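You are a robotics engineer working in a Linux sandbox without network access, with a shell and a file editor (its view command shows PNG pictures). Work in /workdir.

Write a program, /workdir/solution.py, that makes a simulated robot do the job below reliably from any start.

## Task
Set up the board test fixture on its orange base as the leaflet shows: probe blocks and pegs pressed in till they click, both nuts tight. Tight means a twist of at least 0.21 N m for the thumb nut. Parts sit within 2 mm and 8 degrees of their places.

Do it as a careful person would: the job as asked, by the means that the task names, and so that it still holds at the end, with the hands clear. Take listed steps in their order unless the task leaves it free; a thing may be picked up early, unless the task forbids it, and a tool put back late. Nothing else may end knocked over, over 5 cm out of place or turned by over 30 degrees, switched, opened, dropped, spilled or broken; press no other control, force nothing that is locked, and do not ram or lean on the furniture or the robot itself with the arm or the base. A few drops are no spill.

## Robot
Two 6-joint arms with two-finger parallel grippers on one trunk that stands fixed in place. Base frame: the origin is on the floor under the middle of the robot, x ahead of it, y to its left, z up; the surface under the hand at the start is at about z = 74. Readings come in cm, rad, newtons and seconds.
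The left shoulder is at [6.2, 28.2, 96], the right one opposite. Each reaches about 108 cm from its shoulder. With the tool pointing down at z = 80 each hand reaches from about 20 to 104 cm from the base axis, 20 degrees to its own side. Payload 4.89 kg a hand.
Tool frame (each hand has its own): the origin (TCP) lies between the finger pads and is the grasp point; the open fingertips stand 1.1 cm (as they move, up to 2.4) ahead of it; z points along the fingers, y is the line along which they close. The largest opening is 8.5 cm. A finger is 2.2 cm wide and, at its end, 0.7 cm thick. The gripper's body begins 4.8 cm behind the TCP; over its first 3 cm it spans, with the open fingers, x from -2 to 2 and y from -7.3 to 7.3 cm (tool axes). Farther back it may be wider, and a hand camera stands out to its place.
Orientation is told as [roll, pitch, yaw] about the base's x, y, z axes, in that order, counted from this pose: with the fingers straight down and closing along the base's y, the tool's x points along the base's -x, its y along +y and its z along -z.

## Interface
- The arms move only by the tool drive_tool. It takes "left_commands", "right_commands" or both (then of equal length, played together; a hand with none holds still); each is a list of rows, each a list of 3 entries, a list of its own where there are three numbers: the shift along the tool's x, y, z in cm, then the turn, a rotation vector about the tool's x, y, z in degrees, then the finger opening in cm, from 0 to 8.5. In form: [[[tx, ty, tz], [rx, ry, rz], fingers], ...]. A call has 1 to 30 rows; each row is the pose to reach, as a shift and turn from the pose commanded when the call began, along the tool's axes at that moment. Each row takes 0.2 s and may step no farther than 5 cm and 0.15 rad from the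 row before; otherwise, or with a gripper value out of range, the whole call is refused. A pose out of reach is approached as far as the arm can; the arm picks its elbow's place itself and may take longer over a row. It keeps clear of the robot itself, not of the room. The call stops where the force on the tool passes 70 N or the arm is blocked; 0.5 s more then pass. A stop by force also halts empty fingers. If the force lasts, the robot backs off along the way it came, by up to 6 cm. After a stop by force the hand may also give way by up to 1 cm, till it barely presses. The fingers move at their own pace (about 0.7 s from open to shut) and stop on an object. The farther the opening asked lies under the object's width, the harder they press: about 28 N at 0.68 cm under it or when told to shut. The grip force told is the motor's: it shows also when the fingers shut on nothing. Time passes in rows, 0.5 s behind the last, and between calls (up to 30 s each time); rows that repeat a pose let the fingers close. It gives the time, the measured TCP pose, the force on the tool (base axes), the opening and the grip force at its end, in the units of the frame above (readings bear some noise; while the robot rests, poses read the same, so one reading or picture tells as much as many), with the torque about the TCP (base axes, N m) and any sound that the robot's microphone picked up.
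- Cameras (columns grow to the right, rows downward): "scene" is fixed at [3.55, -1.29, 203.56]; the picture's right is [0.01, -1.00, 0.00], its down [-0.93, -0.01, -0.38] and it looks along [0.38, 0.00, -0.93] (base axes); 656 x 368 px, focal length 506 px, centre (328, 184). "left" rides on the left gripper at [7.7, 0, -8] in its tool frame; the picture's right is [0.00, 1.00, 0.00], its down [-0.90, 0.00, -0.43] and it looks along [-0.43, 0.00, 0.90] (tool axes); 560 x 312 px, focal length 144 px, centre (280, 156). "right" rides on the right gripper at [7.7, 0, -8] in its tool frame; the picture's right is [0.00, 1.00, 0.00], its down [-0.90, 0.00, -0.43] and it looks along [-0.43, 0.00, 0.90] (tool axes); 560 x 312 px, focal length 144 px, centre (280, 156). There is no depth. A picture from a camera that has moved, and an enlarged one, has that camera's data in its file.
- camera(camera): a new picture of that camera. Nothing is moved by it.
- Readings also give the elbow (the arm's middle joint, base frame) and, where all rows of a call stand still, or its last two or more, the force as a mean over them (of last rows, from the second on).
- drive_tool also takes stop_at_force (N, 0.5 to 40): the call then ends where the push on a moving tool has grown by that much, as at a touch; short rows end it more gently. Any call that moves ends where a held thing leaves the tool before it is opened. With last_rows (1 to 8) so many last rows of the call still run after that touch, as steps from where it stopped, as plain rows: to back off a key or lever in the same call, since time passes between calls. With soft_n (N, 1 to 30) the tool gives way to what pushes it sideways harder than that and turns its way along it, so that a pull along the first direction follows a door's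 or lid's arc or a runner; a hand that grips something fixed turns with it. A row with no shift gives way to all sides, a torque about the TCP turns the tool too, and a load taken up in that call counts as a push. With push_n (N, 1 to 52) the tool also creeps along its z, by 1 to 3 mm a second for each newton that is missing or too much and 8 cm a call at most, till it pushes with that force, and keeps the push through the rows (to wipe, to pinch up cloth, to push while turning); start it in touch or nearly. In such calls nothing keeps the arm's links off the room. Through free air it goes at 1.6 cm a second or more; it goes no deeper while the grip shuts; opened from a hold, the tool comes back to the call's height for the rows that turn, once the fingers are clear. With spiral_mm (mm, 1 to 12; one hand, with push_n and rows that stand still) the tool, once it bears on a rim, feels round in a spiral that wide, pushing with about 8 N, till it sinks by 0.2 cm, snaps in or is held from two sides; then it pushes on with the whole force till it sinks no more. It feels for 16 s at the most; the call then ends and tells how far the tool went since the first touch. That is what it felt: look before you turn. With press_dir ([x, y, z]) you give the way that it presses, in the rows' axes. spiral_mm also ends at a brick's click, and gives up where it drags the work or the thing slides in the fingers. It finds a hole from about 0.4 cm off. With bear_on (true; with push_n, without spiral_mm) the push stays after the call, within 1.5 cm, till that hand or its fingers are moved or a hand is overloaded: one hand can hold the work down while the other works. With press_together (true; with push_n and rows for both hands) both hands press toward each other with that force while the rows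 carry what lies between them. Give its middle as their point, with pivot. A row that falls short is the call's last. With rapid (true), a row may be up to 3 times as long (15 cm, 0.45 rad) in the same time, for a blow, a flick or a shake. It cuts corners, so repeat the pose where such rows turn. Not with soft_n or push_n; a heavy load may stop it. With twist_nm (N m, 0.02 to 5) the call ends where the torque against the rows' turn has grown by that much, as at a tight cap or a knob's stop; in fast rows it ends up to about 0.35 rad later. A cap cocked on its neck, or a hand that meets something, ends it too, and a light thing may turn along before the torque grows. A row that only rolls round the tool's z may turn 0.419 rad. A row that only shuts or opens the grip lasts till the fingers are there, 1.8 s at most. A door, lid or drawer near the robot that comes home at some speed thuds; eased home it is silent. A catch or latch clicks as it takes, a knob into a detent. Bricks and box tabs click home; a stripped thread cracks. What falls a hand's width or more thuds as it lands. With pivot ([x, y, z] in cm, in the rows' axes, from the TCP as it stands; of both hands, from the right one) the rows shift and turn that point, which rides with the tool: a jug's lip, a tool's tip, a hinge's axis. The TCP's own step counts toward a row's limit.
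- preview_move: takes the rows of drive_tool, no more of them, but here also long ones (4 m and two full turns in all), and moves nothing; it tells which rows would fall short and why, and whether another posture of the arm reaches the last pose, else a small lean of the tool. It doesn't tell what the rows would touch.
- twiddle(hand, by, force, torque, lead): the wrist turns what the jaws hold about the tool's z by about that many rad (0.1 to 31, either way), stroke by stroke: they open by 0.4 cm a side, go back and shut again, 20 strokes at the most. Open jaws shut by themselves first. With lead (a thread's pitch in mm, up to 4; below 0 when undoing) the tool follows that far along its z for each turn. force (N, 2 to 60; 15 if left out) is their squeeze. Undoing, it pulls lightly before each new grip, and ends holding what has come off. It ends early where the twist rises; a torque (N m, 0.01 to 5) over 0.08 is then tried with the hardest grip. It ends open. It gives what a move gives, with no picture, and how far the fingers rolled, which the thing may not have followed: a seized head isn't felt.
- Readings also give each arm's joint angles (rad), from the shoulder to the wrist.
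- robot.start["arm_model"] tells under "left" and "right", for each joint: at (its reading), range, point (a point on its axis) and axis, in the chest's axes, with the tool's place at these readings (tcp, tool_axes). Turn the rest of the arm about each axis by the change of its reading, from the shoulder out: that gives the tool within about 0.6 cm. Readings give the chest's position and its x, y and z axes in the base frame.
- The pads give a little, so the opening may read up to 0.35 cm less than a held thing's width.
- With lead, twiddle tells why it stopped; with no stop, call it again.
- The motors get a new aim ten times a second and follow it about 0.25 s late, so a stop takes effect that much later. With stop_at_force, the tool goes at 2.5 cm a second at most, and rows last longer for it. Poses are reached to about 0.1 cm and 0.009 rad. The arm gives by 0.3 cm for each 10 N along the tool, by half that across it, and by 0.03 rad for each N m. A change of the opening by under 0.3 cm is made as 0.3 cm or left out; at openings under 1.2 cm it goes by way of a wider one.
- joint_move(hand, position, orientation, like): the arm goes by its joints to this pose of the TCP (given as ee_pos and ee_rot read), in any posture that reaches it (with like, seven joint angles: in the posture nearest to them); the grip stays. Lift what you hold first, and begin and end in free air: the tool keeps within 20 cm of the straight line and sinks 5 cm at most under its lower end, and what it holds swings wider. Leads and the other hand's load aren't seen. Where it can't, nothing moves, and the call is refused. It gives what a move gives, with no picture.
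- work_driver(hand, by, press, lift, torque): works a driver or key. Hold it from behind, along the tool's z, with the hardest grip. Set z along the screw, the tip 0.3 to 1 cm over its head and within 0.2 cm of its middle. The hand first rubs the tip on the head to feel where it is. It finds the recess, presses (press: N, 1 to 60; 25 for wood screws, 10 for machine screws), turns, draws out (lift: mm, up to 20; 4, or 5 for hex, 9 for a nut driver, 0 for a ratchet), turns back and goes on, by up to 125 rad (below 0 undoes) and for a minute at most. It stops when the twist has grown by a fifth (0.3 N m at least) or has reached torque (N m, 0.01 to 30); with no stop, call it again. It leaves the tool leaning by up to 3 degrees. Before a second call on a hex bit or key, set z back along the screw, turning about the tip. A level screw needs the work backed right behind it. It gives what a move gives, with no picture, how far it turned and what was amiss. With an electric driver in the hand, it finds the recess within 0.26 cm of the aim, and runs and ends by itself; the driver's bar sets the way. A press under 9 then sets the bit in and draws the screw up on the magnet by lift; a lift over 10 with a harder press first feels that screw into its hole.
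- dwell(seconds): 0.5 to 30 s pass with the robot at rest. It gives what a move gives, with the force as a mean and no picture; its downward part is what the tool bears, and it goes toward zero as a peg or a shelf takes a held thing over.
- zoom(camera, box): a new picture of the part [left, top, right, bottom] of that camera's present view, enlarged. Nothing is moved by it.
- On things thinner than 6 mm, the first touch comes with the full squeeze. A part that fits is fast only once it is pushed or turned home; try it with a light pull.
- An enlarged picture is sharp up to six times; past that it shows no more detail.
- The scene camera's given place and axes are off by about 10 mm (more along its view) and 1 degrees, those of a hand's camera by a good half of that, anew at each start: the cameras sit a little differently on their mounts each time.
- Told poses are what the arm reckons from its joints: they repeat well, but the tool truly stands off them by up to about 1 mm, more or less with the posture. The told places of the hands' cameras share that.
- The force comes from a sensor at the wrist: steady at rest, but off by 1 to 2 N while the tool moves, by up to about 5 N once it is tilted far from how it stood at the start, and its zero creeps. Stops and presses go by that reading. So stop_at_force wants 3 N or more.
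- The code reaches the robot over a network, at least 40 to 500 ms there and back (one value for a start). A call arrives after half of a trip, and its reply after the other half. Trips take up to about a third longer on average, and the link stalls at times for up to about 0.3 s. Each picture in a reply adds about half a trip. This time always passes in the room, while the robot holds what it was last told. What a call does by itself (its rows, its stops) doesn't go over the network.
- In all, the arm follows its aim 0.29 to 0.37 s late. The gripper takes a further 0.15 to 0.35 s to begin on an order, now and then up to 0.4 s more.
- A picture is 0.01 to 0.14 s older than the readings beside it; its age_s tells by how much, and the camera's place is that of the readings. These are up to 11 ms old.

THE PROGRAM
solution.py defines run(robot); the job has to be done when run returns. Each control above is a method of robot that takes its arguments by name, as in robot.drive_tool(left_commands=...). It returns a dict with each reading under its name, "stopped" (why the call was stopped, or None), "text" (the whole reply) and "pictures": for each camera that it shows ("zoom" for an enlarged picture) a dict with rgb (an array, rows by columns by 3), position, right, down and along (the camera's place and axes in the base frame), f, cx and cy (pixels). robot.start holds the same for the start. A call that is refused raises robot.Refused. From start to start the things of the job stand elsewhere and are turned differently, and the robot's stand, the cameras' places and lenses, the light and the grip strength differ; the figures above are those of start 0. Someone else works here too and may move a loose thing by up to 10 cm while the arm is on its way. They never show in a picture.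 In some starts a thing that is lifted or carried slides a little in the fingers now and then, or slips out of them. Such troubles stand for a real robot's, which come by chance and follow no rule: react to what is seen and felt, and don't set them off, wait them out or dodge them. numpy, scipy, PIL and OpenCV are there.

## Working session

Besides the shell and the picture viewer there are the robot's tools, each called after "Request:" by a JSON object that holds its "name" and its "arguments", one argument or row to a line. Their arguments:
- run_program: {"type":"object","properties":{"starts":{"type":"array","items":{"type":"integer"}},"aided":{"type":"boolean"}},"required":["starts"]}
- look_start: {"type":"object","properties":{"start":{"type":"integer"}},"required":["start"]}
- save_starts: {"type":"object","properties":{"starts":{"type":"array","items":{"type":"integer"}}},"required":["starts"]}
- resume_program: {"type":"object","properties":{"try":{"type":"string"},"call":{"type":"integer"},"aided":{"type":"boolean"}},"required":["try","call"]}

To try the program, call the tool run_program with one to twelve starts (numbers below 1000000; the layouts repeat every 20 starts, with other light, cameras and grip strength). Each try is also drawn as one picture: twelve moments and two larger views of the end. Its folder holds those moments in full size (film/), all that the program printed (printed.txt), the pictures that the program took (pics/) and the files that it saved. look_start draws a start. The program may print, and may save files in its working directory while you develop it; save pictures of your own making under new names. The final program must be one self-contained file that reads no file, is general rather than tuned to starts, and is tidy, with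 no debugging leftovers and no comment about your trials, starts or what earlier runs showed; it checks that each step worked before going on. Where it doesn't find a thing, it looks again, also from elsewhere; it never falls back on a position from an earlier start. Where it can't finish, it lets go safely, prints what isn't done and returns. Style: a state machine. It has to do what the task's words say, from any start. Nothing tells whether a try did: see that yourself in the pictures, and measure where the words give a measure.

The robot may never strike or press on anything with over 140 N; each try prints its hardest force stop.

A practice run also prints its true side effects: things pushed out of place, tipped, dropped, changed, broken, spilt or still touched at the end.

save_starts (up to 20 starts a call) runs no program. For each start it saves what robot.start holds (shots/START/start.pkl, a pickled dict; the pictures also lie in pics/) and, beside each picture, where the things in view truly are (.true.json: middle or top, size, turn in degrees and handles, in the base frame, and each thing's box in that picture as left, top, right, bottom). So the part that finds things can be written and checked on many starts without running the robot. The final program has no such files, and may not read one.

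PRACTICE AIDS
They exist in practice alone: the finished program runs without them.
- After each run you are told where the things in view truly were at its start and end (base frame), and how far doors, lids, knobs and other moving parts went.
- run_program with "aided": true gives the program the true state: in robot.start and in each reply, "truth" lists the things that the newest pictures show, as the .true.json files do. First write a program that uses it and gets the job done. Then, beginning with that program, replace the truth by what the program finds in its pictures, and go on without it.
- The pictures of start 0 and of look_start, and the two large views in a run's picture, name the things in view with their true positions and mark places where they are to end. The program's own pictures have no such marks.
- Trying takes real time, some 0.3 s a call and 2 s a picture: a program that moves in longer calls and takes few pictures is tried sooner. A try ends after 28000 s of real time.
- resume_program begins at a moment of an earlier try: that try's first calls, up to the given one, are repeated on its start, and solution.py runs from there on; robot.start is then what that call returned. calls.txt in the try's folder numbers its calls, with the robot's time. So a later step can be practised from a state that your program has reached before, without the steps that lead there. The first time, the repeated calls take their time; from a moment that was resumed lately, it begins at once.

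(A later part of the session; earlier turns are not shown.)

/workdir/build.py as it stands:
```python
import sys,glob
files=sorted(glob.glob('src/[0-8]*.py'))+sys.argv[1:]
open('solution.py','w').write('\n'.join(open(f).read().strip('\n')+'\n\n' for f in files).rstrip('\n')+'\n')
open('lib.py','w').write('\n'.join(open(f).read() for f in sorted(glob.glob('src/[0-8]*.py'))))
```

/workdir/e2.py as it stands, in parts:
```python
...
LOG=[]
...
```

Request:
{"name": "run_program", "arguments": {
  "starts": [0,1,2,3]
}}

```text
start 0: the program ran to its end; ended at 56 s after 57 calls; force stops 0; side effects: none; picture: runs/005_start0/film.png
truly, at the start (base frame, cm): fixture base middle [63.7, -2.0, 79.6], turned -90.0 degrees; support post middle [53.8, 20.5, 79.0], turned -90.0 degrees; support post middle [58.4, 20.5, 79.0], turned -90.0 degrees; support post middle [63.0, 20.5, 79.0], turned -90.0 degrees; support post middle [67.6, 20.5, 79.0], turned -90.0 degrees; main board middle [69.5, -24.6, 76.4], turned 158.0 degrees; pressure bridge middle [44.9, -2.3, 76.3], turned -87.0 degrees; spacer sleeve middle [77.4, -6.2, 76.6], turned -59.0 degrees; spacer sleeve middle [43.4, -24.1, 76.6], turned 101.0 degrees; blue probe block middle [53.8, 16.0, 78.7], turned -90.0 degrees; red probe block middle [58.4, 16.0, 78.7], turned -90.0 degrees; green probe block middle [63.0, 16.0, 78.7], turned -90.0 degrees; yellow probe block middle [67.6, 16.0, 78.7], turned -90.0 degrees; pressure peg middle [53.5, 9.5, 74.6], turned 61.0 degrees; pressure peg middle [47.1, 16.4, 74.6], turned 114.0 degrees; pressure peg middle [75.2, 20.0, 74.6], turned -150.0 degrees
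truly, at the end (base frame, cm): fixture base middle [63.7, -2.0, 79.6], turned -90.0 degrees; support post middle [53.8, 20.5, 79.0], turned -90.0 degrees; support post middle [58.4, 20.5, 79.0], turned -90.0 degrees; support post middle [63.0, 20.5, 79.0], turned -90.0 degrees; support post middle [67.6, 20.5, 79.0], turned -90.0 degrees; main board middle [69.5, -24.6, 76.4], turned 158.0 degrees; pressure bridge middle [44.9, -2.3, 76.3], turned -87.0 degrees; spacer sleeve middle [77.4, -6.2, 76.6], turned -59.0 degrees; spacer sleeve middle [43.4, -24.1, 76.6], turned 101.0 degrees; blue probe block middle [53.8, 16.0, 78.7], turned -90.0 degrees; red probe block middle [58.4, 16.0, 78.7], turned -90.0 degrees; green probe block middle [63.0, 16.0, 78.7], turned -90.0 degrees; yellow probe block middle [67.6, 16.0, 78.7], turned -90.0 degrees; pressure peg middle [53.5, 9.5, 74.6], turned 61.0 degrees; pressure peg middle [47.1, 16.4, 74.6], turned 114.0 degrees; pressure peg middle [75.2, 20.0, 74.6], turned -150.0 degrees
left [62.7 -2.2 77.2] [63.39 -2.26 77.76]
left [129.3   1.4  77.2] None
left [133.6  19.4  77.2] None
right [63.4 -1.3 77.2] [63.78 -1.75 78.16]
[70.  -1.7 93.2] True
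[64.2  0.  94.4] True
[61.  -2.6 94.2] True
[65.   3.9 93.4] True
[64.2 -4.3 94.2] True
[65.3 -1.7 94.4] True
CAL left [ 7.64 -0.01 -8.02] [ 0.318 -0.153  0.659] [-0.0093 -0.0045  0.0075] (array([63.739, -1.978, 77.26 ]), np.float64(-90.23))
[70.  -2.  92.3] True
[64.1 -3.8 93.4] True
[61.  -1.1 93.2] True
[65.  -7.6 92.5] True
[64.2  0.6 93.3] True
[65.3 -2.  93.4] True
CAL right [ 7.6  -0.03 -8.09] [-0.079  0.062  0.606] [ 0.0084 -0.0068 -0.0047] (array([63.762, -2.001, 77.354]), np.float64(-90.13))

start 1: the program ran to its end; ended at 58 s after 57 calls; force stops 0; side effects: none; picture: runs/005_start1/film.png
truly, at the start (base frame, cm): fixture base middle [68.7, 3.0, 79.6], turned -90.0 degrees; support post middle [57.9, 25.7, 79.0], turned -88.0 degrees; support post middle [62.5, 25.9, 79.0], turned -88.0 degrees; support post middle [67.1, 26.0, 79.0], turned -88.0 degrees; support post middle [71.7, 26.2, 79.0], turned -88.0 degrees; main board middle [54.9, -31.4, 74.7], turned -177.0 degrees; pressure bridge middle [54.7, 2.0, 76.3], turned -91.0 degrees; spacer sleeve middle [79.9, -4.7, 76.6], turned 9.0 degrees; spacer sleeve middle [47.4, -8.4, 76.6], turned -162.0 degrees; blue probe block middle [58.1, 21.2, 78.7], turned -88.0 degrees; red probe block middle [62.7, 21.4, 78.7], turned -88.0 degrees; green probe block middle [67.3, 21.5, 78.7], turned -88.0 degrees; yellow probe block middle [71.9, 21.7, 78.7], turned -88.0 degrees; pressure peg middle [56.1, 15.4, 74.6], turned -172.0 degrees; pressure peg middle [65.8, 16.5, 74.6], turned -21.0 degrees; pressure peg middle [79.2, 11.3, 74.6], turned -115.0 degrees
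truly, at the end (base frame, cm): fixture base middle [68.7, 3.0, 79.6], turned -90.0 degrees; support post middle [57.9, 25.7, 79.0], turned -88.0 degrees; support post middle [62.5, 25.9, 79.0], turned -88.0 degrees; support post middle [67.1, 26.0, 79.0], turned -88.0 degrees; support post middle [71.7, 26.2, 79.0], turned -88.0 degrees; main board middle [54.9, -31.4, 74.7], turned -177.0 degrees; pressure bridge middle [54.7, 2.0, 76.3], turned -91.0 degrees; spacer sleeve middle [79.9, -4.7, 76.6], turned 9.0 degrees; spacer sleeve middle [47.4, -8.4, 76.6], turned -162.0 degrees; blue probe block middle [58.1, 21.2, 78.7], turned -88.0 degrees; red probe block middle [62.7, 21.4, 78.7], turned -88.0 degrees; green probe block middle [67.3, 21.5, 78.7], turned -88.0 degrees; yellow probe block middle [71.9, 21.7, 78.7], turned -88.0 degrees; pressure peg middle [56.1, 15.4, 74.6], turned -172.0 degrees; pressure peg middle [65.8, 16.5, 74.6], turned -21.0 degrees; pressure peg middle [79.2, 11.3, 74.6], turned -115.0 degrees
left [67.7  2.6 77.2] [68.44  2.49 77.87]
left [135.   -8.5  77.2] None
left [139.1  11.2  77.2] None
right [67.3  4.  77.2] [68.02  3.69 77.82]
[74.3  3.7 92.8] True
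[68.5  5.5 94. ] True
[65.3  2.9 93.8] True
[69.3  9.3 93. ] True
[68.4  1.1 93.9] True
[69.6  3.7 94. ] True
CAL left [ 7.7  -0.02 -8.04] [ 0.43  -0.025  0.872] [-0.0004 -0.0008 -0.012 ] (array([68.75 ,  2.887, 77.151]), np.float64(-89.5))
[75.1  2.9 92. ] True
[69.1  1.2 93.2] True
[66.   3.8 93.1] True
[70.1 -2.7 92.3] True
[69.2  5.4 93.1] True
[70.4  2.9 93.2] True
CAL right [ 7.76 -0.06 -8.14] [-0.585  0.254  0.516] [ 0.0015 -0.0105  0.013 ] (array([68.639,  2.867, 77.195]), np.float64(-90.63))

start 2: the program ran to its end; ended at 57 s after 56 calls; force stops 0; side effects: none; picture: runs/005_start2/film.png
truly, at the start (base frame, cm): fixture base middle [60.5, -4.0, 79.6], turned 174.0 degrees; support post middle [47.1, 14.0, 79.0], turned -96.0 degrees; support post middle [51.6, 13.5, 79.0], turned -96.0 degrees; support post middle [56.2, 13.0, 79.0], turned -96.0 degrees; support post middle [60.8, 12.5, 79.0], turned -96.0 degrees; main board middle [70.7, -27.0, 76.0], turned 84.0 degrees; pressure bridge middle [44.2, -7.0, 76.3], turned -92.0 degrees; spacer sleeve middle [49.3, -24.3, 77.4], turned 44.0 degrees; spacer sleeve middle [42.2, -40.4, 76.6], turned 37.0 degrees; blue probe block middle [46.6, 9.5, 78.7], turned -96.0 degrees; red probe block middle [51.2, 9.0, 78.7], turned -96.0 degrees; green probe block middle [55.7, 8.6, 78.7], turned -96.0 degrees; yellow probe block middle [60.3, 8.1, 78.7], turned -96.0 degrees; pressure peg middle [72.2, 7.2, 74.6], turned -43.0 degrees; pressure peg middle [36.2, 4.5, 74.6], turned -60.0 degrees; pressure peg middle [68.3, 27.2, 74.6], turned 35.0 degrees
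truly, at the end (base frame, cm): fixture base middle [60.5, -4.0, 79.6], turned 174.0 degrees; support post middle [47.1, 14.0, 79.0], turned -96.0 degrees; support post middle [51.6, 13.5, 79.0], turned -96.0 degrees; support post middle [56.2, 13.0, 79.0], turned -96.0 degrees; support post middle [60.8, 12.5, 79.0], turned -96.0 degrees; main board middle [70.7, -27.0, 76.0], turned 84.0 degrees; pressure bridge middle [44.2, -7.0, 76.3], turned -92.0 degrees; spacer sleeve middle [49.3, -24.3, 77.4], turned 44.0 degrees; spacer sleeve middle [42.2, -40.4, 76.6], turned 37.0 degrees; blue probe block middle [46.6, 9.5, 78.7], turned -96.0 degrees; red probe block middle [51.2, 9.0, 78.7], turned -96.0 degrees; green probe block middle [55.7, 8.6, 78.7], turned -96.0 degrees; yellow probe block middle [60.3, 8.1, 78.7], turned -96.0 degrees; pressure peg middle [72.2, 7.2, 74.6], turned -43.0 degrees; pressure peg middle [36.2, 4.5, 74.6], turned -60.0 degrees; pressure peg middle [68.3, 27.2, 74.6], turned 35.0 degrees
left [57.6 -3.4 77.2] [59.95 -4.2  77.01]
right [58.3 -4.6 77.2] [60.75 -3.69 76.32]
right [124.1  23.7  77.2] None
[67.1 -3.7 91.3] True
[61.2 -2.  92.5] True
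[58.1 -4.7 92.3] True
[62.1  2.  91.5] True
[61.2 -6.2 92.4] True
[62.4 -3.7 92.5] True
CAL left [ 7.73  0.02 -8.07] [-0.02  -0.349  0.038] [-0.0148  0.0028 -0.0156] (array([60.383, -3.967, 77.278]), np.float64(174.7))
[66.8 -4.  92.2] True
[60.8 -5.6 93.4] True
[57.8 -3.  93.2] True
[61.8 -9.7 92.4] True
[60.8 -1.6 93.3] True
[62.1 -4.  93.4] True
CAL right [ 7.77  0.   -8.13] [ 0.097 -0.165 -1.335] [-0.0039 -0.0106  0.0061] (array([60.356, -3.92 , 77.29 ]), np.float64(174.38))

start 3: the program ran to its end; ended at 52 s after 55 calls; force stops 0; side effects: none; picture: runs/005_start3/film.png
truly, at the start (base frame, cm): fixture base middle [62.1, -6.2, 79.6], turned 178.0 degrees; support post middle [43.7, 22.0, 79.0], turned -100.0 degrees; support post middle [48.3, 21.2, 79.0], turned -100.0 degrees; support post middle [52.8, 20.4, 79.0], turned -100.0 degrees; support post middle [57.3, 19.6, 79.0], turned -100.0 degrees; main board middle [65.0, -33.9, 75.8], turned 145.0 degrees; pressure bridge middle [44.7, -3.7, 76.3], turned -95.0 degrees; spacer sleeve middle [44.0, -28.2, 77.4], turned 13.0 degrees; spacer sleeve middle [38.4, -2.6, 76.6], turned -179.0 degrees; blue probe block middle [42.9, 17.6, 78.7], turned -100.0 degrees; red probe block middle [47.5, 16.8, 78.7], turned -100.0 degrees; green probe block middle [52.0, 16.0, 78.7], turned -100.0 degrees; yellow probe block middle [56.5, 15.1, 78.7], turned -100.0 degrees; pressure peg middle [63.6, 35.6, 74.6], turned 168.0 degrees; pressure peg middle [56.3, 4.3, 74.6], turned 121.0 degrees; pressure peg middle [37.0, 5.5, 74.6], turned -155.0 degrees
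truly, at the end (base frame, cm): fixture base middle [62.1, -6.2, 79.6], turned 178.0 degrees; support post middle [43.7, 22.0, 79.0], turned -100.0 degrees; support post middle [48.3, 21.2, 79.0], turned -100.0 degrees; support post middle [52.8, 20.4, 79.0], turned -100.0 degrees; support post middle [57.3, 19.6, 79.0], turned -100.0 degrees; main board middle [65.0, -33.9, 75.8], turned 145.0 degrees; pressure bridge middle [44.7, -3.7, 76.3], turned -95.0 degrees; spacer sleeve middle [44.0, -28.2, 77.4], turned 13.0 degrees; spacer sleeve middle [38.4, -2.6, 76.6], turned -179.0 degrees; blue probe block middle [42.9, 17.6, 78.7], turned -100.0 degrees; red probe block middle [47.5, 16.8, 78.7], turned -100.0 degrees; green probe block middle [52.0, 16.0, 78.7], turned -100.0 degrees; yellow probe block middle [56.5, 15.1, 78.7], turned -100.0 degrees; pressure peg middle [63.6, 35.6, 74.6], turned 168.0 degrees; pressure peg middle [56.3, 4.3, 74.6], turned 121.0 degrees; pressure peg middle [37.0, 5.5, 74.6], turned -155.0 degrees
left [59.6 -5.2 77.2] [61.9  -6.12 76.93]
right [60.  -5.6 77.2] [61.96 -5.54 77.98]
[68.2 -5.5 93. ] True
[62.4 -3.8 94.1] True
[59.2 -6.4 94. ] True
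[63.2  0.1 93.2] True
[62.3 -8.1 94. ] True
[63.5 -5.5 94.2] True
CAL left [ 7.69 -0.07 -8.07] [-0.539  0.474 -0.665] [-0.0004  0.0157 -0.0102] (array([62.042, -6.328, 77.299]), np.float64(178.98))
[68.3 -6.3 92.2] True
[62.4 -8.  93.4] True
[59.3 -5.4 93.2] True
[ 63.4 -11.9  92.4] True
[62.5 -3.8 93.3] True
[63.7 -6.3 93.4] True
CAL right [ 7.73 -0.08 -8.13] [-0.484  0.049  0.382] [ 0.0037 -0.0048 -0.0121] (array([62.031, -6.286, 77.331]), np.float64(178.5))
```

```bash
cd /workdir; ls runs
```

```text
002_start0
003_start0
004_start0
005_start0
005_start1
005_start2
005_start3
```

```bash
cd /workdir
sed -i '1a import builtins\nOUT=open("log.txt","w")\ndef print(*a): builtins.print(*a,file=OUT,flush=True)' e2.py; python3 build.py e2.py
```

```text
(no output)
```

Request:
{"name": "run_program", "arguments": {
  "starts": [4,5,6,7,8,9,10,11,12,13,14,15]
}}

```text
start 4: the program ran to its end; ended at 61 s after 56 calls; force stops 0; side effects: none; picture: runs/006_start4/film.png
truly, at the start (base frame, cm): fixture base middle [68.7, -2.0, 79.6], turned -90.0 degrees; support post middle [65.5, 22.2, 79.0], turned -106.0 degrees; support post middle [69.9, 21.0, 79.0], turned -106.0 degrees; support post middle [74.3, 19.7, 79.0], turned -106.0 degrees; support post middle [78.7, 18.4, 79.0], turned -106.0 degrees; main board middle [74.0, -22.9, 76.5], turned 166.0 degrees; pressure bridge middle [53.5, -0.9, 76.3], turned -96.0 degrees; spacer sleeve middle [49.1, -25.5, 74.9], turned -89.0 degrees; spacer sleeve middle [46.2, -23.4, 76.6], turned 12.0 degrees; blue probe block middle [64.2, 17.9, 78.7], turned -106.0 degrees; red probe block middle [68.7, 16.6, 78.7], turned -106.0 degrees; green probe block middle [73.1, 15.4, 78.7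], turned -106.0 degrees; yellow probe block middle [77.5, 14.1, 78.7], turned -106.0 degrees; pressure peg middle [46.2, -5.5, 74.6], turned -113.0 degrees; pressure peg middle [52.4, 27.6, 74.6], turned 34.0 degrees; pressure peg middle [79.0, -2.5, 74.6], turned 37.0 degrees
truly, at the end (base frame, cm): fixture base middle [68.7, -2.0, 79.6], turned -90.0 degrees; support post middle [65.5, 22.2, 79.0], turned -106.0 degrees; support post middle [69.9, 21.0, 79.0], turned -106.0 degrees; support post middle [74.3, 19.7, 79.0], turned -106.0 degrees; support post middle [78.7, 18.4, 79.0], turned -106.0 degrees; main board middle [74.0, -22.9, 76.5], turned 166.0 degrees; pressure bridge middle [53.5, -0.9, 76.3], turned -96.0 degrees; spacer sleeve middle [49.1, -25.5, 74.9], turned -89.0 degrees; spacer sleeve middle [46.2, -23.4, 76.6], turned 12.0 degrees; blue probe block middle [64.2, 17.9, 78.7], turned -106.0 degrees; red probe block middle [68.7, 16.6, 78.7], turned -106.0 degrees; green probe block middle [73.1, 15.4, 78.7], turned -106.0 degrees; yellow probe block middle [77.5, 14.1, 78.7], turned -106.0 degrees; pressure peg middle [46.2, -5.5, 74.6], turned -113.0 degrees; pressure peg middle [52.4, 27.6, 74.6], turned 34.0 degrees; pressure peg middle [79.0, -2.5, 74.6], turned 37.0 degrees

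start 5: the program ran to its end; ended at 50 s after 55 calls; force stops 0; side effects: none; picture: runs/006_start5/film.png
truly, at the start (base frame, cm): fixture base middle [65.3, 4.9, 79.6], turned 92.0 degrees; support post middle [54.3, 27.0, 79.0], turned -89.0 degrees; support post middle [58.9, 27.1, 79.0], turned -89.0 degrees; support post middle [63.5, 27.2, 79.0], turned -89.0 degrees; support post middle [68.1, 27.3, 79.0], turned -89.0 degrees; main board middle [68.9, -28.2, 75.8], turned 150.0 degrees; pressure bridge middle [51.8, 3.9, 76.3], turned -96.0 degrees; spacer sleeve middle [43.5, -5.1, 76.6], turned -145.0 degrees; spacer sleeve middle [43.5, -11.9, 76.6], turned -24.0 degrees; blue probe block middle [54.4, 22.5, 78.7], turned -89.0 degrees; red probe block middle [59.0, 22.6, 78.7], turned -89.0 degrees; green probe block middle [63.6, 22.7, 78.7], turned -89.0 degrees; yellow probe block middle [68.2, 22.8, 78.7], turned -89.0 degrees; pressure peg middle [53.1, 17.9, 74.6], turned -177.0 degrees; pressure peg middle [44.9, 21.5, 74.6], turned 118.0 degrees; pressure peg middle [52.0, 38.1, 74.6], turned -35.0 degrees
truly, at the end (base frame, cm): fixture base middle [65.3, 4.9, 79.6], turned 92.0 degrees; support post middle [54.3, 27.0, 79.0], turned -89.0 degrees; support post middle [58.9, 27.1, 79.0], turned -89.0 degrees; support post middle [63.5, 27.2, 79.0], turned -89.0 degrees; support post middle [68.1, 27.3, 79.0], turned -89.0 degrees; main board middle [68.9, -28.2, 75.8], turned 150.0 degrees; pressure bridge middle [51.8, 3.9, 76.3], turned -96.0 degrees; spacer sleeve middle [43.5, -5.1, 76.6], turned -145.0 degrees; spacer sleeve middle [43.5, -11.9, 76.6], turned -24.0 degrees; blue probe block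 middle [54.4, 22.5, 78.7], turned -89.0 degrees; red probe block middle [59.0, 22.6, 78.7], turned -89.0 degrees; green probe block middle [63.6, 22.7, 78.7], turned -89.0 degrees; yellow probe block middle [68.2, 22.8, 78.7], turned -89.0 degrees; pressure peg middle [53.1, 17.9, 74.6], turned -177.0 degrees; pressure peg middle [44.9, 21.5, 74.6], turned 118.0 degrees; pressure peg middle [52.0, 38.1, 74.6], turned -35.0 degrees

start 6: the program ran to its end; ended at 69 s after 53 calls; force stops 0; side effects: none; picture: runs/006_start6/film.png
truly, at the start (base frame, cm): fixture base middle [68.7, -7.0, 79.6], turned -90.0 degrees; support post middle [58.8, 15.5, 79.0], turned -90.0 degrees; support post middle [63.4, 15.5, 79.0], turned -90.0 degrees; support post middle [68.0, 15.5, 79.0], turned -90.0 degrees; support post middle [72.6, 15.5, 79.0], turned -90.0 degrees; main board middle [75.9, -24.5, 76.4], turned 13.0 degrees; pressure bridge middle [54.7, -5.6, 76.3], turned -90.0 degrees; spacer sleeve middle [54.4, -28.9, 77.4], turned 176.0 degrees; spacer sleeve middle [60.5, -38.2, 76.6], turned -178.0 degrees; blue probe block middle [58.8, 11.0, 78.7], turned -90.0 degrees; red probe block middle [63.4, 11.0, 78.7], turned -90.0 degrees; green probe block middle [68.0, 11.0, 78.7], turned -90.0 degrees; yellow probe block middle [72.6, 11.0, 78.7], turned -90.0 degrees; pressure peg middle [54.9, 24.8, 74.6], turned -18.0 degrees; pressure peg middle [81.0, -7.4, 74.6], turned -108.0 degrees; pressure peg middle [47.9, 5.7, 74.6], turned -118.0 degrees
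truly, at the end (base frame, cm): fixture base middle [68.7, -7.0, 79.6], turned -90.0 degrees; support post middle [58.8, 15.5, 79.0], turned -90.0 degrees; support post middle [63.4, 15.5, 79.0], turned -90.0 degrees; support post middle [68.0, 15.5, 79.0], turned -90.0 degrees; support post middle [72.6, 15.5, 79.0], turned -90.0 degrees; main board middle [75.9, -24.5, 76.4], turned 13.0 degrees; pressure bridge middle [54.7, -5.6, 76.3], turned -90.0 degrees; spacer sleeve middle [54.4, -28.9, 77.4], turned 176.0 degrees; spacer sleeve middle [60.5, -38.2, 76.6], turned -178.0 degrees; blue probe block middle [58.8, 11.0, 78.7], turned -90.0 degrees; red probe block middle [63.4, 11.0, 78.7], turned -90.0 degrees; green probe block middle [68.0, 11.0, 78.7], turned -90.0 degrees; yellow probe block middle [72.6, 11.0, 78.7], turned -90.0 degrees; pressure peg middle [54.9, 24.8, 74.6], turned -18.0 degrees; pressure peg middle [81.0, -7.4, 74.6], turned -108.0 degrees; pressure peg middle [47.9, 5.7, 74.6], turned -118.0 degrees

start 7: the program ran to its end; ended at 83 s after 58 calls; force stops 0; side effects: none; picture: runs/006_start7/film.png
truly, at the start (base frame, cm): fixture base middle [53.7, 3.0, 79.6], turned -90.0 degrees; support post middle [43.8, 25.5, 79.0], turned -90.0 degrees; support post middle [48.4, 25.5, 79.0], turned -90.0 degrees; support post middle [53.0, 25.5, 79.0], turned -90.0 degrees; support post middle [57.6, 25.5, 79.0], turned -90.0 degrees; main board middle [60.6, -14.4, 76.2], turned -3.0 degrees; pressure bridge middle [36.2, 5.3, 76.3], turned -110.0 degrees; spacer sleeve middle [64.2, 2.5, 76.6], turned 9.0 degrees; spacer sleeve middle [44.1, -10.2, 76.6], turned -47.0 degrees; blue probe block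 middle [43.8, 21.0, 78.7], turned -90.0 degrees; red probe block middle [48.4, 21.0, 78.7], turned -90.0 degrees; green probe block middle [53.0, 21.0, 78.7], turned -90.0 degrees; yellow probe block middle [57.6, 21.0, 78.7], turned -90.0 degrees; pressure peg middle [54.3, 16.7, 74.6], turned 171.0 degrees; pressure peg middle [34.4, 35.4, 74.6], turned -3.0 degrees; pressure peg middle [45.8, 15.4, 74.6], turned 86.0 degrees
truly, at the end (base frame, cm): fixture base middle [53.7, 3.0, 79.6], turned -90.0 degrees; support post middle [43.8, 25.5, 79.0], turned -90.0 degrees; support post middle [48.4, 25.5, 79.0], turned -90.0 degrees; support post middle [53.0, 25.5, 79.0], turned -90.0 degrees; support post middle [57.6, 25.5, 79.0], turned -90.0 degrees; main board middle [60.6, -14.4, 76.2], turned -3.0 degrees; pressure bridge middle [36.2, 5.3, 76.3], turned -110.0 degrees; spacer sleeve middle [64.2, 2.5, 76.6], turned 9.0 degrees; spacer sleeve middle [44.1, -10.2, 76.6], turned -47.0 degrees; blue probe block middle [43.8, 21.0, 78.7], turned -90.0 degrees; red probe block middle [48.4, 21.0, 78.7], turned -90.0 degrees; green probe block middle [53.0, 21.0, 78.7], turned -90.0 degrees; yellow probe block middle [57.6, 21.0, 78.7], turned -90.0 degrees; pressure peg middle [54.3, 16.7, 74.6], turned 171.0 degrees; pressure peg middle [34.4, 35.4, 74.6], turned -3.0 degrees; pressure peg middle [45.8, 15.4, 74.6], turned 86.0 degrees

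start 8: the program crashed; ended at 28 s after 18 calls; force stops 0; side effects: none; picture: runs/006_start8/film.png
truly, at the start (base frame, cm): fixture base middle [71.3, 2.6, 79.6], turned -180.0 degrees; support post middle [62.8, 23.7, 79.0], turned -90.0 degrees; support post middle [67.4, 23.7, 79.0], turned -90.0 degrees; support post middle [72.0, 23.6, 79.0], turned -90.0 degrees; support post middle [76.6, 23.6, 79.0], turned -90.0 degrees; main board middle [73.5, -22.5, 76.5], turned -53.0 degrees; pressure bridge middle [53.5, 2.8, 76.3], turned -87.0 degrees; spacer sleeve middle [52.8, -28.9, 77.4], turned 57.0 degrees; spacer sleeve middle [75.7, -7.0, 76.6], turned 62.0 degrees; blue probe block middle [62.8, 19.2, 78.7], turned -90.0 degrees; red probe block middle [67.4, 19.2, 78.7], turned -90.0 degrees; green probe block middle [72.0, 19.1, 78.7], turned -90.0 degrees; yellow probe block middle [76.6, 19.1, 78.7], turned -90.0 degrees; pressure peg middle [62.0, 12.0, 74.6], turned 165.0 degrees; pressure peg middle [74.7, 12.5, 74.6], turned 4.0 degrees; pressure peg middle [71.1, -5.9, 74.6], turned 49.0 degrees
truly, at the end (base frame, cm): fixture base middle [71.3, 2.6, 79.6], turned -180.0 degrees; support post middle [62.8, 23.7, 79.0], turned -90.0 degrees; support post middle [67.4, 23.7, 79.0], turned -90.0 degrees; support post middle [72.0, 23.6, 79.0], turned -90.0 degrees; support post middle [76.6, 23.6, 79.0], turned -90.0 degrees; main board middle [73.5, -22.5, 76.5], turned -53.0 degrees; pressure bridge middle [53.5, 2.8, 76.3], turned -87.0 degrees; spacer sleeve middle [52.8, -28.9, 77.4], turned 57.0 degrees; spacer sleeve middle [75.7, -7.0, 76.6], turned 62.0 degrees; blue probe block middle [62.8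, 19.2, 78.7], turned -90.0 degrees; red probe block middle [67.4, 19.2, 78.7], turned -90.0 degrees; green probe block middle [72.0, 19.1, 78.7], turned -90.0 degrees; yellow probe block middle [76.6, 19.1, 78.7], turned -90.0 degrees; pressure peg middle [62.0, 12.0, 74.6], turned 165.0 degrees; pressure peg middle [74.7, 12.5, 74.6], turned 4.0 degrees; pressure peg middle [71.1, -5.9, 74.6], turned 49.0 degrees
Traceback (most recent call last):
  File "solution.py", line 754, in run
    else: arm.go(T)
          ~~~~~~^^^
  File "solution.py", line 668, in go
    raise Trouble(f"the {self.side} arm fell short of its aim")
<run_path>.Trouble: the right arm fell short of its aim

start 9: the program ran to its end; ended at 67 s after 58 calls; force stops 0; side effects: none; picture: runs/006_start9/film.png
truly, at the start (base frame, cm): fixture base middle [53.7, 3.0, 79.6], turned -90.0 degrees; support post middle [39.1, 23.2, 79.0], turned -89.0 degrees; support post middle [43.7, 23.3, 79.0], turned -89.0 degrees; support post middle [48.3, 23.4, 79.0], turned -89.0 degrees; support post middle [52.9, 23.4, 79.0], turned -89.0 degrees; main board middle [60.8, -18.8, 76.5], turned 46.0 degrees; pressure bridge middle [38.1, 3.5, 76.3], turned -90.0 degrees; spacer sleeve middle [44.6, -8.8, 76.6], turned -137.0 degrees; spacer sleeve middle [49.2, -29.1, 76.6], turned 110.0 degrees; blue probe block middle [39.1, 18.7, 78.7], turned -89.0 degrees; red probe block middle [43.7, 18.8, 78.7], turned -89.0 degrees; green probe block middle [48.3, 18.9, 78.7], turned -89.0 degrees; yellow probe block middle [52.9, 18.9, 78.7], turned -89.0 degrees; pressure peg middle [66.4, 7.1, 74.6], turned -154.0 degrees; pressure peg middle [53.4, 40.0, 74.6], turned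 -8.0 degrees; pressure peg middle [66.0, 27.5, 74.6], turned 125.0 degrees
truly, at the end (base frame, cm): fixture base middle [53.7, 3.0, 79.6], turned -90.0 degrees; support post middle [39.1, 23.2, 79.0], turned -89.0 degrees; support post middle [43.7, 23.3, 79.0], turned -89.0 degrees; support post middle [48.3, 23.4, 79.0], turned -89.0 degrees; support post middle [52.9, 23.4, 79.0], turned -89.0 degrees; main board middle [60.8, -18.8, 76.5], turned 46.0 degrees; pressure bridge middle [38.1, 3.5, 76.3], turned -90.0 degrees; spacer sleeve middle [44.6, -8.8, 76.6], turned -137.0 degrees; spacer sleeve middle [49.2, -29.1, 76.6], turned 110.0 degrees; blue probe block middle [39.1, 18.7, 78.7], turned -89.0 degrees; red probe block middle [43.7, 18.8, 78.7], turned -89.0 degrees; green probe block middle [48.3, 18.9, 78.7], turned -89.0 degrees; yellow probe block middle [52.9, 18.9, 78.7], turned -89.0 degrees; pressure peg middle [66.4, 7.1, 74.6], turned -154.0 degrees; pressure peg middle [53.4, 40.0, 74.6], turned -8.0 degrees; pressure peg middle [66.0, 27.5, 74.6], turned 125.0 degrees

start 10: the program ran to its end; ended at 70 s after 57 calls; force stops 0; side effects: none; picture: runs/006_start10/film.png
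truly, at the start (base frame, cm): fixture base middle [54.5, 5.3, 79.6], turned 81.0 degrees; support post middle [38.9, 29.7, 79.0], turned -102.0 degrees; support post middle [43.4, 28.8, 79.0], turned -102.0 degrees; support post middle [47.9, 27.8, 79.0], turned -102.0 degrees; support post middle [52.4, 26.9, 79.0], turned -102.0 degrees; main board middle [61.8, -22.2, 76.3], turned -71.0 degrees; pressure bridge middle [39.2, 3.0, 76.3], turned -92.0 degrees; spacer sleeve middle [65.8, 4.1, 76.6], turned 38.0 degrees; spacer sleeve middle [42.6, -11.2, 76.6], turned -164.0 degrees; blue probe block middle [38.0, 25.3, 78.7], turned -102.0 degrees; red probe block middle [42.5, 24.4, 78.7], turned -102.0 degrees; green probe block middle [47.0, 23.4, 78.7], turned -102.0 degrees; yellow probe block middle [51.5, 22.5, 78.7], turned -102.0 degrees; pressure peg middle [44.6, 3.9, 74.6], turned 54.0 degrees; pressure peg middle [31.9, -3.3, 74.6], turned -132.0 degrees; pressure peg middle [32.6, 10.8, 74.6], turned 97.0 degrees
truly, at the end (base frame, cm): fixture base middle [54.5, 5.3, 79.6], turned 81.0 degrees; support post middle [38.9, 29.7, 79.0], turned -102.0 degrees; support post middle [43.4, 28.8, 79.0], turned -102.0 degrees; support post middle [47.9, 27.8, 79.0], turned -102.0 degrees; support post middle [52.4, 26.9, 79.0], turned -102.0 degrees; main board middle [61.8, -22.2, 76.3], turned -71.0 degrees; pressure bridge middle [39.2, 3.0, 76.3], turned -92.0 degrees; spacer sleeve middle [65.8, 4.1, 76.6], turned 38.0 degrees; spacer sleeve middle [42.6, -11.2, 76.6], turned -164.0 degrees; blue probe block middle [38.0, 25.3, 78.7], turned -102.0 degrees; red probe block middle [42.5, 24.4, 78.7], turned -102.0 degrees; green probe block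 middle [47.0, 23.4, 78.7], turned -102.0 degrees; yellow probe block middle [51.5, 22.5, 78.7], turned -102.0 degrees; pressure peg middle [44.6, 3.9, 74.6], turned 54.0 degrees; pressure peg middle [31.9, -3.3, 74.6], turned -132.0 degrees; pressure peg middle [32.6, 10.8, 74.6], turned 97.0 degrees

start 11: the program ran to its end; ended at 53 s after 59 calls; force stops 0; side effects: none; picture: runs/006_start11/film.png
truly, at the start (base frame, cm): fixture base middle [53.7, 8.0, 79.6], turned -90.0 degrees; support post middle [43.8, 30.5, 79.0], turned -90.0 degrees; support post middle [48.4, 30.5, 79.0], turned -90.0 degrees; support post middle [53.0, 30.5, 79.0], turned -90.0 degrees; support post middle [57.6, 30.5, 79.0], turned -90.0 degrees; main board middle [57.9, -17.5, 76.1], turned -101.0 degrees; pressure bridge middle [36.3, 3.9, 76.3], turned -94.0 degrees; spacer sleeve middle [33.7, -22.9, 76.6], turned 72.0 degrees; spacer sleeve middle [33.9, -13.6, 76.6], turned -10.0 degrees; blue probe block middle [43.8, 26.0, 78.7], turned -90.0 degrees; red probe block middle [48.4, 26.0, 78.7], turned -90.0 degrees; green probe block middle [53.0, 26.0, 78.7], turned -90.0 degrees; yellow probe block middle [57.6, 26.0, 78.7], turned -90.0 degrees; pressure peg middle [39.6, 40.9, 74.6], turned 165.0 degrees; pressure peg middle [65.9, 32.5, 74.6], turned 109.0 degrees; pressure peg middle [64.9, 14.8, 74.6], turned -19.0 degrees
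truly, at the end (base frame, cm): fixture base middle [53.7, 8.0, 79.6], turned -90.0 degrees; support post middle [43.8, 30.5, 79.0], turned -90.0 degrees; support post middle [48.4, 30.5, 79.0], turned -90.0 degrees; support post middle [53.0, 30.5, 79.0], turned -90.0 degrees; support post middle [57.6, 30.5, 79.0], turned -90.0 degrees; main board middle [57.9, -17.5, 76.1], turned -101.0 degrees; pressure bridge middle [36.3, 3.9, 76.3], turned -94.0 degrees; spacer sleeve middle [33.7, -22.9, 76.6], turned 72.0 degrees; spacer sleeve middle [33.9, -13.6, 76.6], turned -10.0 degrees; blue probe block middle [43.8, 26.0, 78.7], turned -90.0 degrees; red probe block middle [48.4, 26.0, 78.7], turned -90.0 degrees; green probe block middle [53.0, 26.0, 78.7], turned -90.0 degrees; yellow probe block middle [57.6, 26.0, 78.7], turned -90.0 degrees; pressure peg middle [39.6, 40.9, 74.6], turned 165.0 degrees; pressure peg middle [65.9, 32.5, 74.6], turned 109.0 degrees; pressure peg middle [64.9, 14.8, 74.6], turned -19.0 degrees

start 12: the program ran to its end; ended at 64 s after 58 calls; force stops 0; side effects: none; picture: runs/006_start12/film.png
truly, at the start (base frame, cm): fixture base middle [50.8, 2.7, 79.6], turned -87.0 degrees; support post middle [42.3, 23.0, 79.0], turned -92.0 degrees; support post middle [46.9, 22.8, 79.0], turned -92.0 degrees; support post middle [51.5, 22.7, 79.0], turned -92.0 degrees; support post middle [56.1, 22.5, 79.0], turned -92.0 degrees; main board middle [60.0, -20.6, 76.0], turned -175.0 degrees; pressure bridge middle [39.2, 3.0, 76.3], turned -92.0 degrees; spacer sleeve middle [34.5, -16.0, 76.6], turned -3.0 degrees; spacer sleeve middle [32.2, -24.5, 76.6], turned -164.0 degrees; blue probe block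 middle [42.1, 18.5, 78.7], turned -92.0 degrees; red probe block middle [46.7, 18.3, 78.7], turned -92.0 degrees; green probe block middle [51.3, 18.2, 78.7], turned -92.0 degrees; yellow probe block middle [55.9, 18.0, 78.7], turned -92.0 degrees; pressure peg middle [43.9, 35.1, 74.6], turned 163.0 degrees; pressure peg middle [31.5, 1.9, 74.6], turned -148.0 degrees; pressure peg middle [75.3, 23.7, 74.6], turned 138.0 degrees
truly, at the end (base frame, cm): fixture base middle [50.8, 2.7, 79.6], turned -87.0 degrees; support post middle [42.3, 23.0, 79.0], turned -92.0 degrees; support post middle [46.9, 22.8, 79.0], turned -92.0 degrees; support post middle [51.5, 22.7, 79.0], turned -92.0 degrees; support post middle [56.1, 22.5, 79.0], turned -92.0 degrees; main board middle [60.0, -20.6, 76.0], turned -175.0 degrees; pressure bridge middle [39.2, 3.0, 76.3], turned -92.0 degrees; spacer sleeve middle [34.5, -16.0, 76.6], turned -3.0 degrees; spacer sleeve middle [32.2, -24.5, 76.6], turned -164.0 degrees; blue probe block middle [42.1, 18.5, 78.7], turned -92.0 degrees; red probe block middle [46.7, 18.3, 78.7], turned -92.0 degrees; green probe block middle [51.3, 18.2, 78.7], turned -92.0 degrees; yellow probe block middle [55.9, 18.0, 78.7], turned -92.0 degrees; pressure peg middle [43.9, 35.1, 74.6], turned 163.0 degrees; pressure peg middle [31.5, 1.9, 74.6], turned -148.0 degrees; pressure peg middle [75.3, 23.7, 74.6], turned 138.0 degrees

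start 13: the program crashed; ended at 23 s after 16 calls; force stops 0; side effects: none; picture: runs/006_start13/film.png
truly, at the start (base frame, cm): fixture base middle [71.5, 3.1, 79.6], turned 11.0 degrees; support post middle [62.5, 20.4, 79.0], turned -91.0 degrees; support post middle [67.1, 20.3, 79.0], turned -91.0 degrees; support post middle [71.7, 20.2, 79.0], turned -91.0 degrees; support post middle [76.3, 20.1, 79.0], turned -91.0 degrees; main board middle [82.0, -30.4, 76.0], turned 63.0 degrees; pressure bridge middle [51.4, -5.8, 76.3], turned -99.0 degrees; spacer sleeve middle [76.6, -10.1, 76.6], turned -71.0 degrees; spacer sleeve middle [53.9, -33.5, 74.9], turned 177.0 degrees; blue probe block middle [62.4, 15.9, 78.7], turned -91.0 degrees; red probe block middle [67.0, 15.8, 78.7], turned -91.0 degrees; green probe block middle [71.6, 15.7, 78.7], turned -91.0 degrees; yellow probe block middle [76.2, 15.6, 78.7], turned -91.0 degrees; pressure peg middle [54.0, 9.7, 74.6], turned 125.0 degrees; pressure peg middle [70.8, 34.7, 74.6], turned 125.0 degrees; pressure peg middle [52.9, 16.4, 74.6], turned 126.0 degrees
truly, at the end (base frame, cm): fixture base middle [71.5, 3.1, 79.6], turned 11.0 degrees; support post middle [62.5, 20.4, 79.0], turned -91.0 degrees; support post middle [67.1, 20.3, 79.0], turned -91.0 degrees; support post middle [71.7, 20.2, 79.0], turned -91.0 degrees; support post middle [76.3, 20.1, 79.0], turned -91.0 degrees; main board middle [82.0, -30.4, 76.0], turned 63.0 degrees; pressure bridge middle [51.4, -5.8, 76.3], turned -99.0 degrees; spacer sleeve middle [76.6, -10.1, 76.6], turned -71.0 degrees; spacer sleeve middle [53.9, -33.5, 74.9], turned 177.0 degrees; blue probe block middle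 [62.4, 15.9, 78.7], turned -91.0 degrees; red probe block middle [67.0, 15.8, 78.7], turned -91.0 degrees; green probe block middle [71.6, 15.7, 78.7], turned -91.0 degrees; yellow probe block middle [76.2, 15.6, 78.7], turned -91.0 degrees; pressure peg middle [54.0, 9.7, 74.6], turned 125.0 degrees; pressure peg middle [70.8, 34.7, 74.6], turned 125.0 degrees; pressure peg middle [52.9, 16.4, 74.6], turned 126.0 degrees
Traceback (most recent call last):
  File "solution.py", line 754, in run
    else: arm.go(T)
          ~~~~~~^^^
  File "solution.py", line 668, in go
    raise Trouble(f"the {self.side} arm fell short of its aim")
<run_path>.Trouble: the right arm fell short of its aim

start 14: the program ran to its end; ended at 53 s after 55 calls; force stops 0; side effects: none; picture: runs/006_start14/film.png
truly, at the start (base frame, cm): fixture base middle [63.7, -2.0, 79.6], turned -90.0 degrees; support post middle [48.6, 19.8, 79.0], turned -84.0 degrees; support post middle [53.2, 20.2, 79.0], turned -84.0 degrees; support post middle [57.8, 20.7, 79.0], turned -84.0 degrees; support post middle [62.3, 21.1, 79.0], turned -84.0 degrees; main board middle [71.1, -23.1, 76.0], turned 4.0 degrees; pressure bridge middle [51.0, -2.7, 76.3], turned -78.0 degrees; spacer sleeve middle [54.4, -16.6, 76.6], turned -11.0 degrees; spacer sleeve middle [41.9, 3.0, 76.6], turned -145.0 degrees; blue probe block middle [49.0, 15.3, 78.7], turned -84.0 degrees; red probe block middle [53.6, 15.8, 78.7], turned -84.0 degrees; green probe block middle [58.2, 16.2, 78.7], turned -84.0 degrees; yellow probe block middle [62.8, 16.7, 78.7], turned -84.0 degrees; pressure peg middle [71.8, 17.8, 74.6], turned -170.0 degrees; pressure peg middle [69.7, 24.1, 74.6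], turned 164.0 degrees; pressure peg middle [42.9, -1.1, 74.6], turned -12.0 degrees
truly, at the end (base frame, cm): fixture base middle [63.7, -2.0, 79.6], turned -90.0 degrees; support post middle [48.6, 19.8, 79.0], turned -84.0 degrees; support post middle [53.2, 20.2, 79.0], turned -84.0 degrees; support post middle [57.8, 20.7, 79.0], turned -84.0 degrees; support post middle [62.3, 21.1, 79.0], turned -84.0 degrees; main board middle [71.1, -23.1, 76.0], turned 4.0 degrees; pressure bridge middle [51.0, -2.7, 76.3], turned -78.0 degrees; spacer sleeve middle [54.4, -16.6, 76.6], turned -11.0 degrees; spacer sleeve middle [41.9, 3.0, 76.6], turned -145.0 degrees; blue probe block middle [49.0, 15.3, 78.7], turned -84.0 degrees; red probe block middle [53.6, 15.8, 78.7], turned -84.0 degrees; green probe block middle [58.2, 16.2, 78.7], turned -84.0 degrees; yellow probe block middle [62.8, 16.7, 78.7], turned -84.0 degrees; pressure peg middle [71.8, 17.8, 74.6], turned -170.0 degrees; pressure peg middle [69.7, 24.1, 74.6], turned 164.0 degrees; pressure peg middle [42.9, -1.1, 74.6], turned -12.0 degrees

start 15: the program ran to its end; ended at 67 s after 55 calls; force stops 0; side effects: none; picture: runs/006_start15/film.png
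truly, at the start (base frame, cm): fixture base middle [66.1, 1.5, 79.6], turned -147.0 degrees; support post middle [52.4, 26.4, 79.0], turned -88.0 degrees; support post middle [57.0, 26.5, 79.0], turned -88.0 degrees; support post middle [61.5, 26.7, 79.0], turned -88.0 degrees; support post middle [66.1, 26.8, 79.0], turned -88.0 degrees; main board middle [72.4, -23.9, 76.2], turned 173.0 degrees; pressure bridge middle [49.2, 3.0, 76.3], turned -92.0 degrees; spacer sleeve middle [72.1, 17.9, 76.6], turned -126.0 degrees; spacer sleeve middle [44.1, -16.6, 76.6], turned 5.0 degrees; blue probe block middle [52.5, 21.9, 78.7], turned -88.0 degrees; red probe block middle [57.1, 22.0, 78.7], turned -88.0 degrees; green probe block middle [61.7, 22.2, 78.7], turned -88.0 degrees; yellow probe block middle [66.3, 22.3, 78.7], turned -88.0 degrees; pressure peg middle [40.9, 3.3, 74.5], turned 150.0 degrees; pressure peg middle [75.6, 39.8, 74.6], turned 119.0 degrees; pressure peg middle [42.6, 12.4, 74.6], turned -43.0 degrees
truly, at the end (base frame, cm): fixture base middle [66.1, 1.5, 79.6], turned -147.0 degrees; support post middle [52.4, 26.4, 79.0], turned -88.0 degrees; support post middle [57.0, 26.5, 79.0], turned -88.0 degrees; support post middle [61.5, 26.7, 79.0], turned -88.0 degrees; support post middle [66.1, 26.8, 79.0], turned -88.0 degrees; main board middle [72.4, -23.9, 76.2], turned 173.0 degrees; pressure bridge middle [49.2, 3.0, 76.3], turned -92.0 degrees; spacer sleeve middle [72.1, 17.9, 76.6], turned -126.0 degrees; spacer sleeve middle [44.1, -16.6, 76.6], turned 5.0 degrees; blue probe block middle [52.5, 21.9, 78.7], turned -88.0 degrees; red probe block middle [57.1, 22.0, 78.7], turned -88.0 degrees; green probe block middle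 [61.7, 22.2, 78.7], turned -88.0 degrees; yellow probe block middle [66.3, 22.3, 78.7], turned -88.0 degrees; pressure peg middle [40.9, 3.3, 74.5], turned 150.0 degrees; pressure peg middle [75.6, 39.8, 74.6], turned 119.0 degrees; pressure peg middle [42.6, 12.4, 74.6], turned -43.0 degrees
```

```bash
cd /workdir; grep -h CAL runs/006*/log.txt | sed 's/np.float64//; s/array//' | cut -c1-150
```

```text
CAL left [ 7.71  0.01 -8.04] [ 0.043  0.026 -0.422] [-0.0074  0.0049 -0.0018] (([54.444,  5.291, 77.192]), (81.34))
CAL right [ 7.75  0.03 -8.13] [ 0.16   0.233 -0.004] [-0.0089  0.0162 -0.009 ] (([54.406,  5.342, 77.374]), (82.26))
CAL left [ 7.69 -0.03 -8.07] [0.491 0.477 0.954] [ 0.0069  0.0045 -0.0006] (([53.7  ,  7.968, 77.226]), (-90.18))
CAL right [ 7.73 -0.   -8.14] [0.258 0.544 0.124] [-0.0049  0.0056 -0.0081] (([53.677,  8.028, 77.224]), (-89.8))
CAL left [ 7.68 -0.08 -8.07] [-0.293 -0.27   0.057] [ 0.0034  0.0077 -0.0053] (([50.74 ,  2.661, 77.176]), (-86.57))
CAL right [ 7.74 -0.09 -8.1 ] [ 0.453 -0.033 -0.4  ] [ 0.0056 -0.0019  0.    ] (([50.7  ,  2.663, 77.306]), (-87.26))
CAL left [ 7.7   0.05 -8.06] [ 0.061 -0.027  0.045] [ 0.005  -0.004   0.0033] (([71.494,  3.101, 77.219]), (11.01))
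CAL left [ 7.66 -0.04 -8.03] [ 0.31  -0.318 -0.392] [-0.0045  0.0035 -0.009 ] (([63.716, -1.996, 77.136]), (-89.8))
CAL right [ 7.74 -0.05 -8.1 ] [ 0.079  0.029 -0.265] [-0.0087 -0.0168  0.0354] (([63.697, -2.115, 77.258]), (-92.18))
CAL left [ 7.75 -0.02 -8.04] [-0.069  0.207 -0.339] [ 0.0056  0.0029 -0.0158] (([66.067,  1.474, 77.264]), (-146.56))
CAL right [ 7.76  0.02 -8.13] [-0.096 -0.2   -0.426] [ 0.0103 -0.0003  0.0079] (([66.037,  1.533, 77.281]), (-146.89))
CAL left [ 7.64  0.03 -8.06] [0. 0. 0.] [0. 0. 0.] None
CAL right [ 7.64 -0.01 -8.09] [-0.163  0.028  0.001] [ 0.0162 -0.0052 -0.0059] (([68.788, -2.035, 77.287]), (-89.8))
CAL left [ 7.7  -0.05 -8.09] [-0.052  0.305  0.432] [ 0.0035  0.0006 -0.0095] (([65.25 ,  4.848, 77.201]), (92.44))
CAL right [ 7.78 -0.03 -8.14] [ 0.135 -0.637 -0.282] [-0.      0.0014  0.0075] (([65.212,  4.894, 77.316]), (92.1))
CAL left [ 7.73  0.01 -8.06] [-0.185 -0.001  0.128] [-0.002   0.0048  0.011 ] (([68.678, -7.182, 77.269]), (-90.58))
CAL right [ 7.76  0.02 -8.15] [-0.066  0.047 -0.27 ] [0.01   0.0062 0.0047] (([68.659, -6.942, 77.28 ]), (-89.93))
CAL left [ 7.73 -0.01 -8.02] [-0.049 -0.196  0.433] [0.0002 0.0093 0.0122] (([53.658,  2.933, 77.27 ]), (-90.55))
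CAL right [ 7.79  0.03 -8.11] [-0.17  -0.12  -0.856] [-0.0059 -0.0131  0.0018] (([53.57 ,  3.047, 77.259]), (-90.78))
CAL left [ 7.66 -0.06 -8.03] [-0.448 -0.382 -0.067] [-0.0017 -0.0059  0.0043] (([71.342,  2.615, 77.197]), (-179.88))
CAL left [ 7.68  0.01 -8.05] [-0.664  0.296  0.224] [-0.0029 -0.0087 -0.0038] (([53.72 ,  3.01 , 77.251]), (-90.19))
CAL right [ 7.63  0.03 -8.14] [-0.316  0.125  0.911] [-0.0141 -0.0146  0.011 ] (([53.774,  3.086, 77.316]), (-90.65))
```

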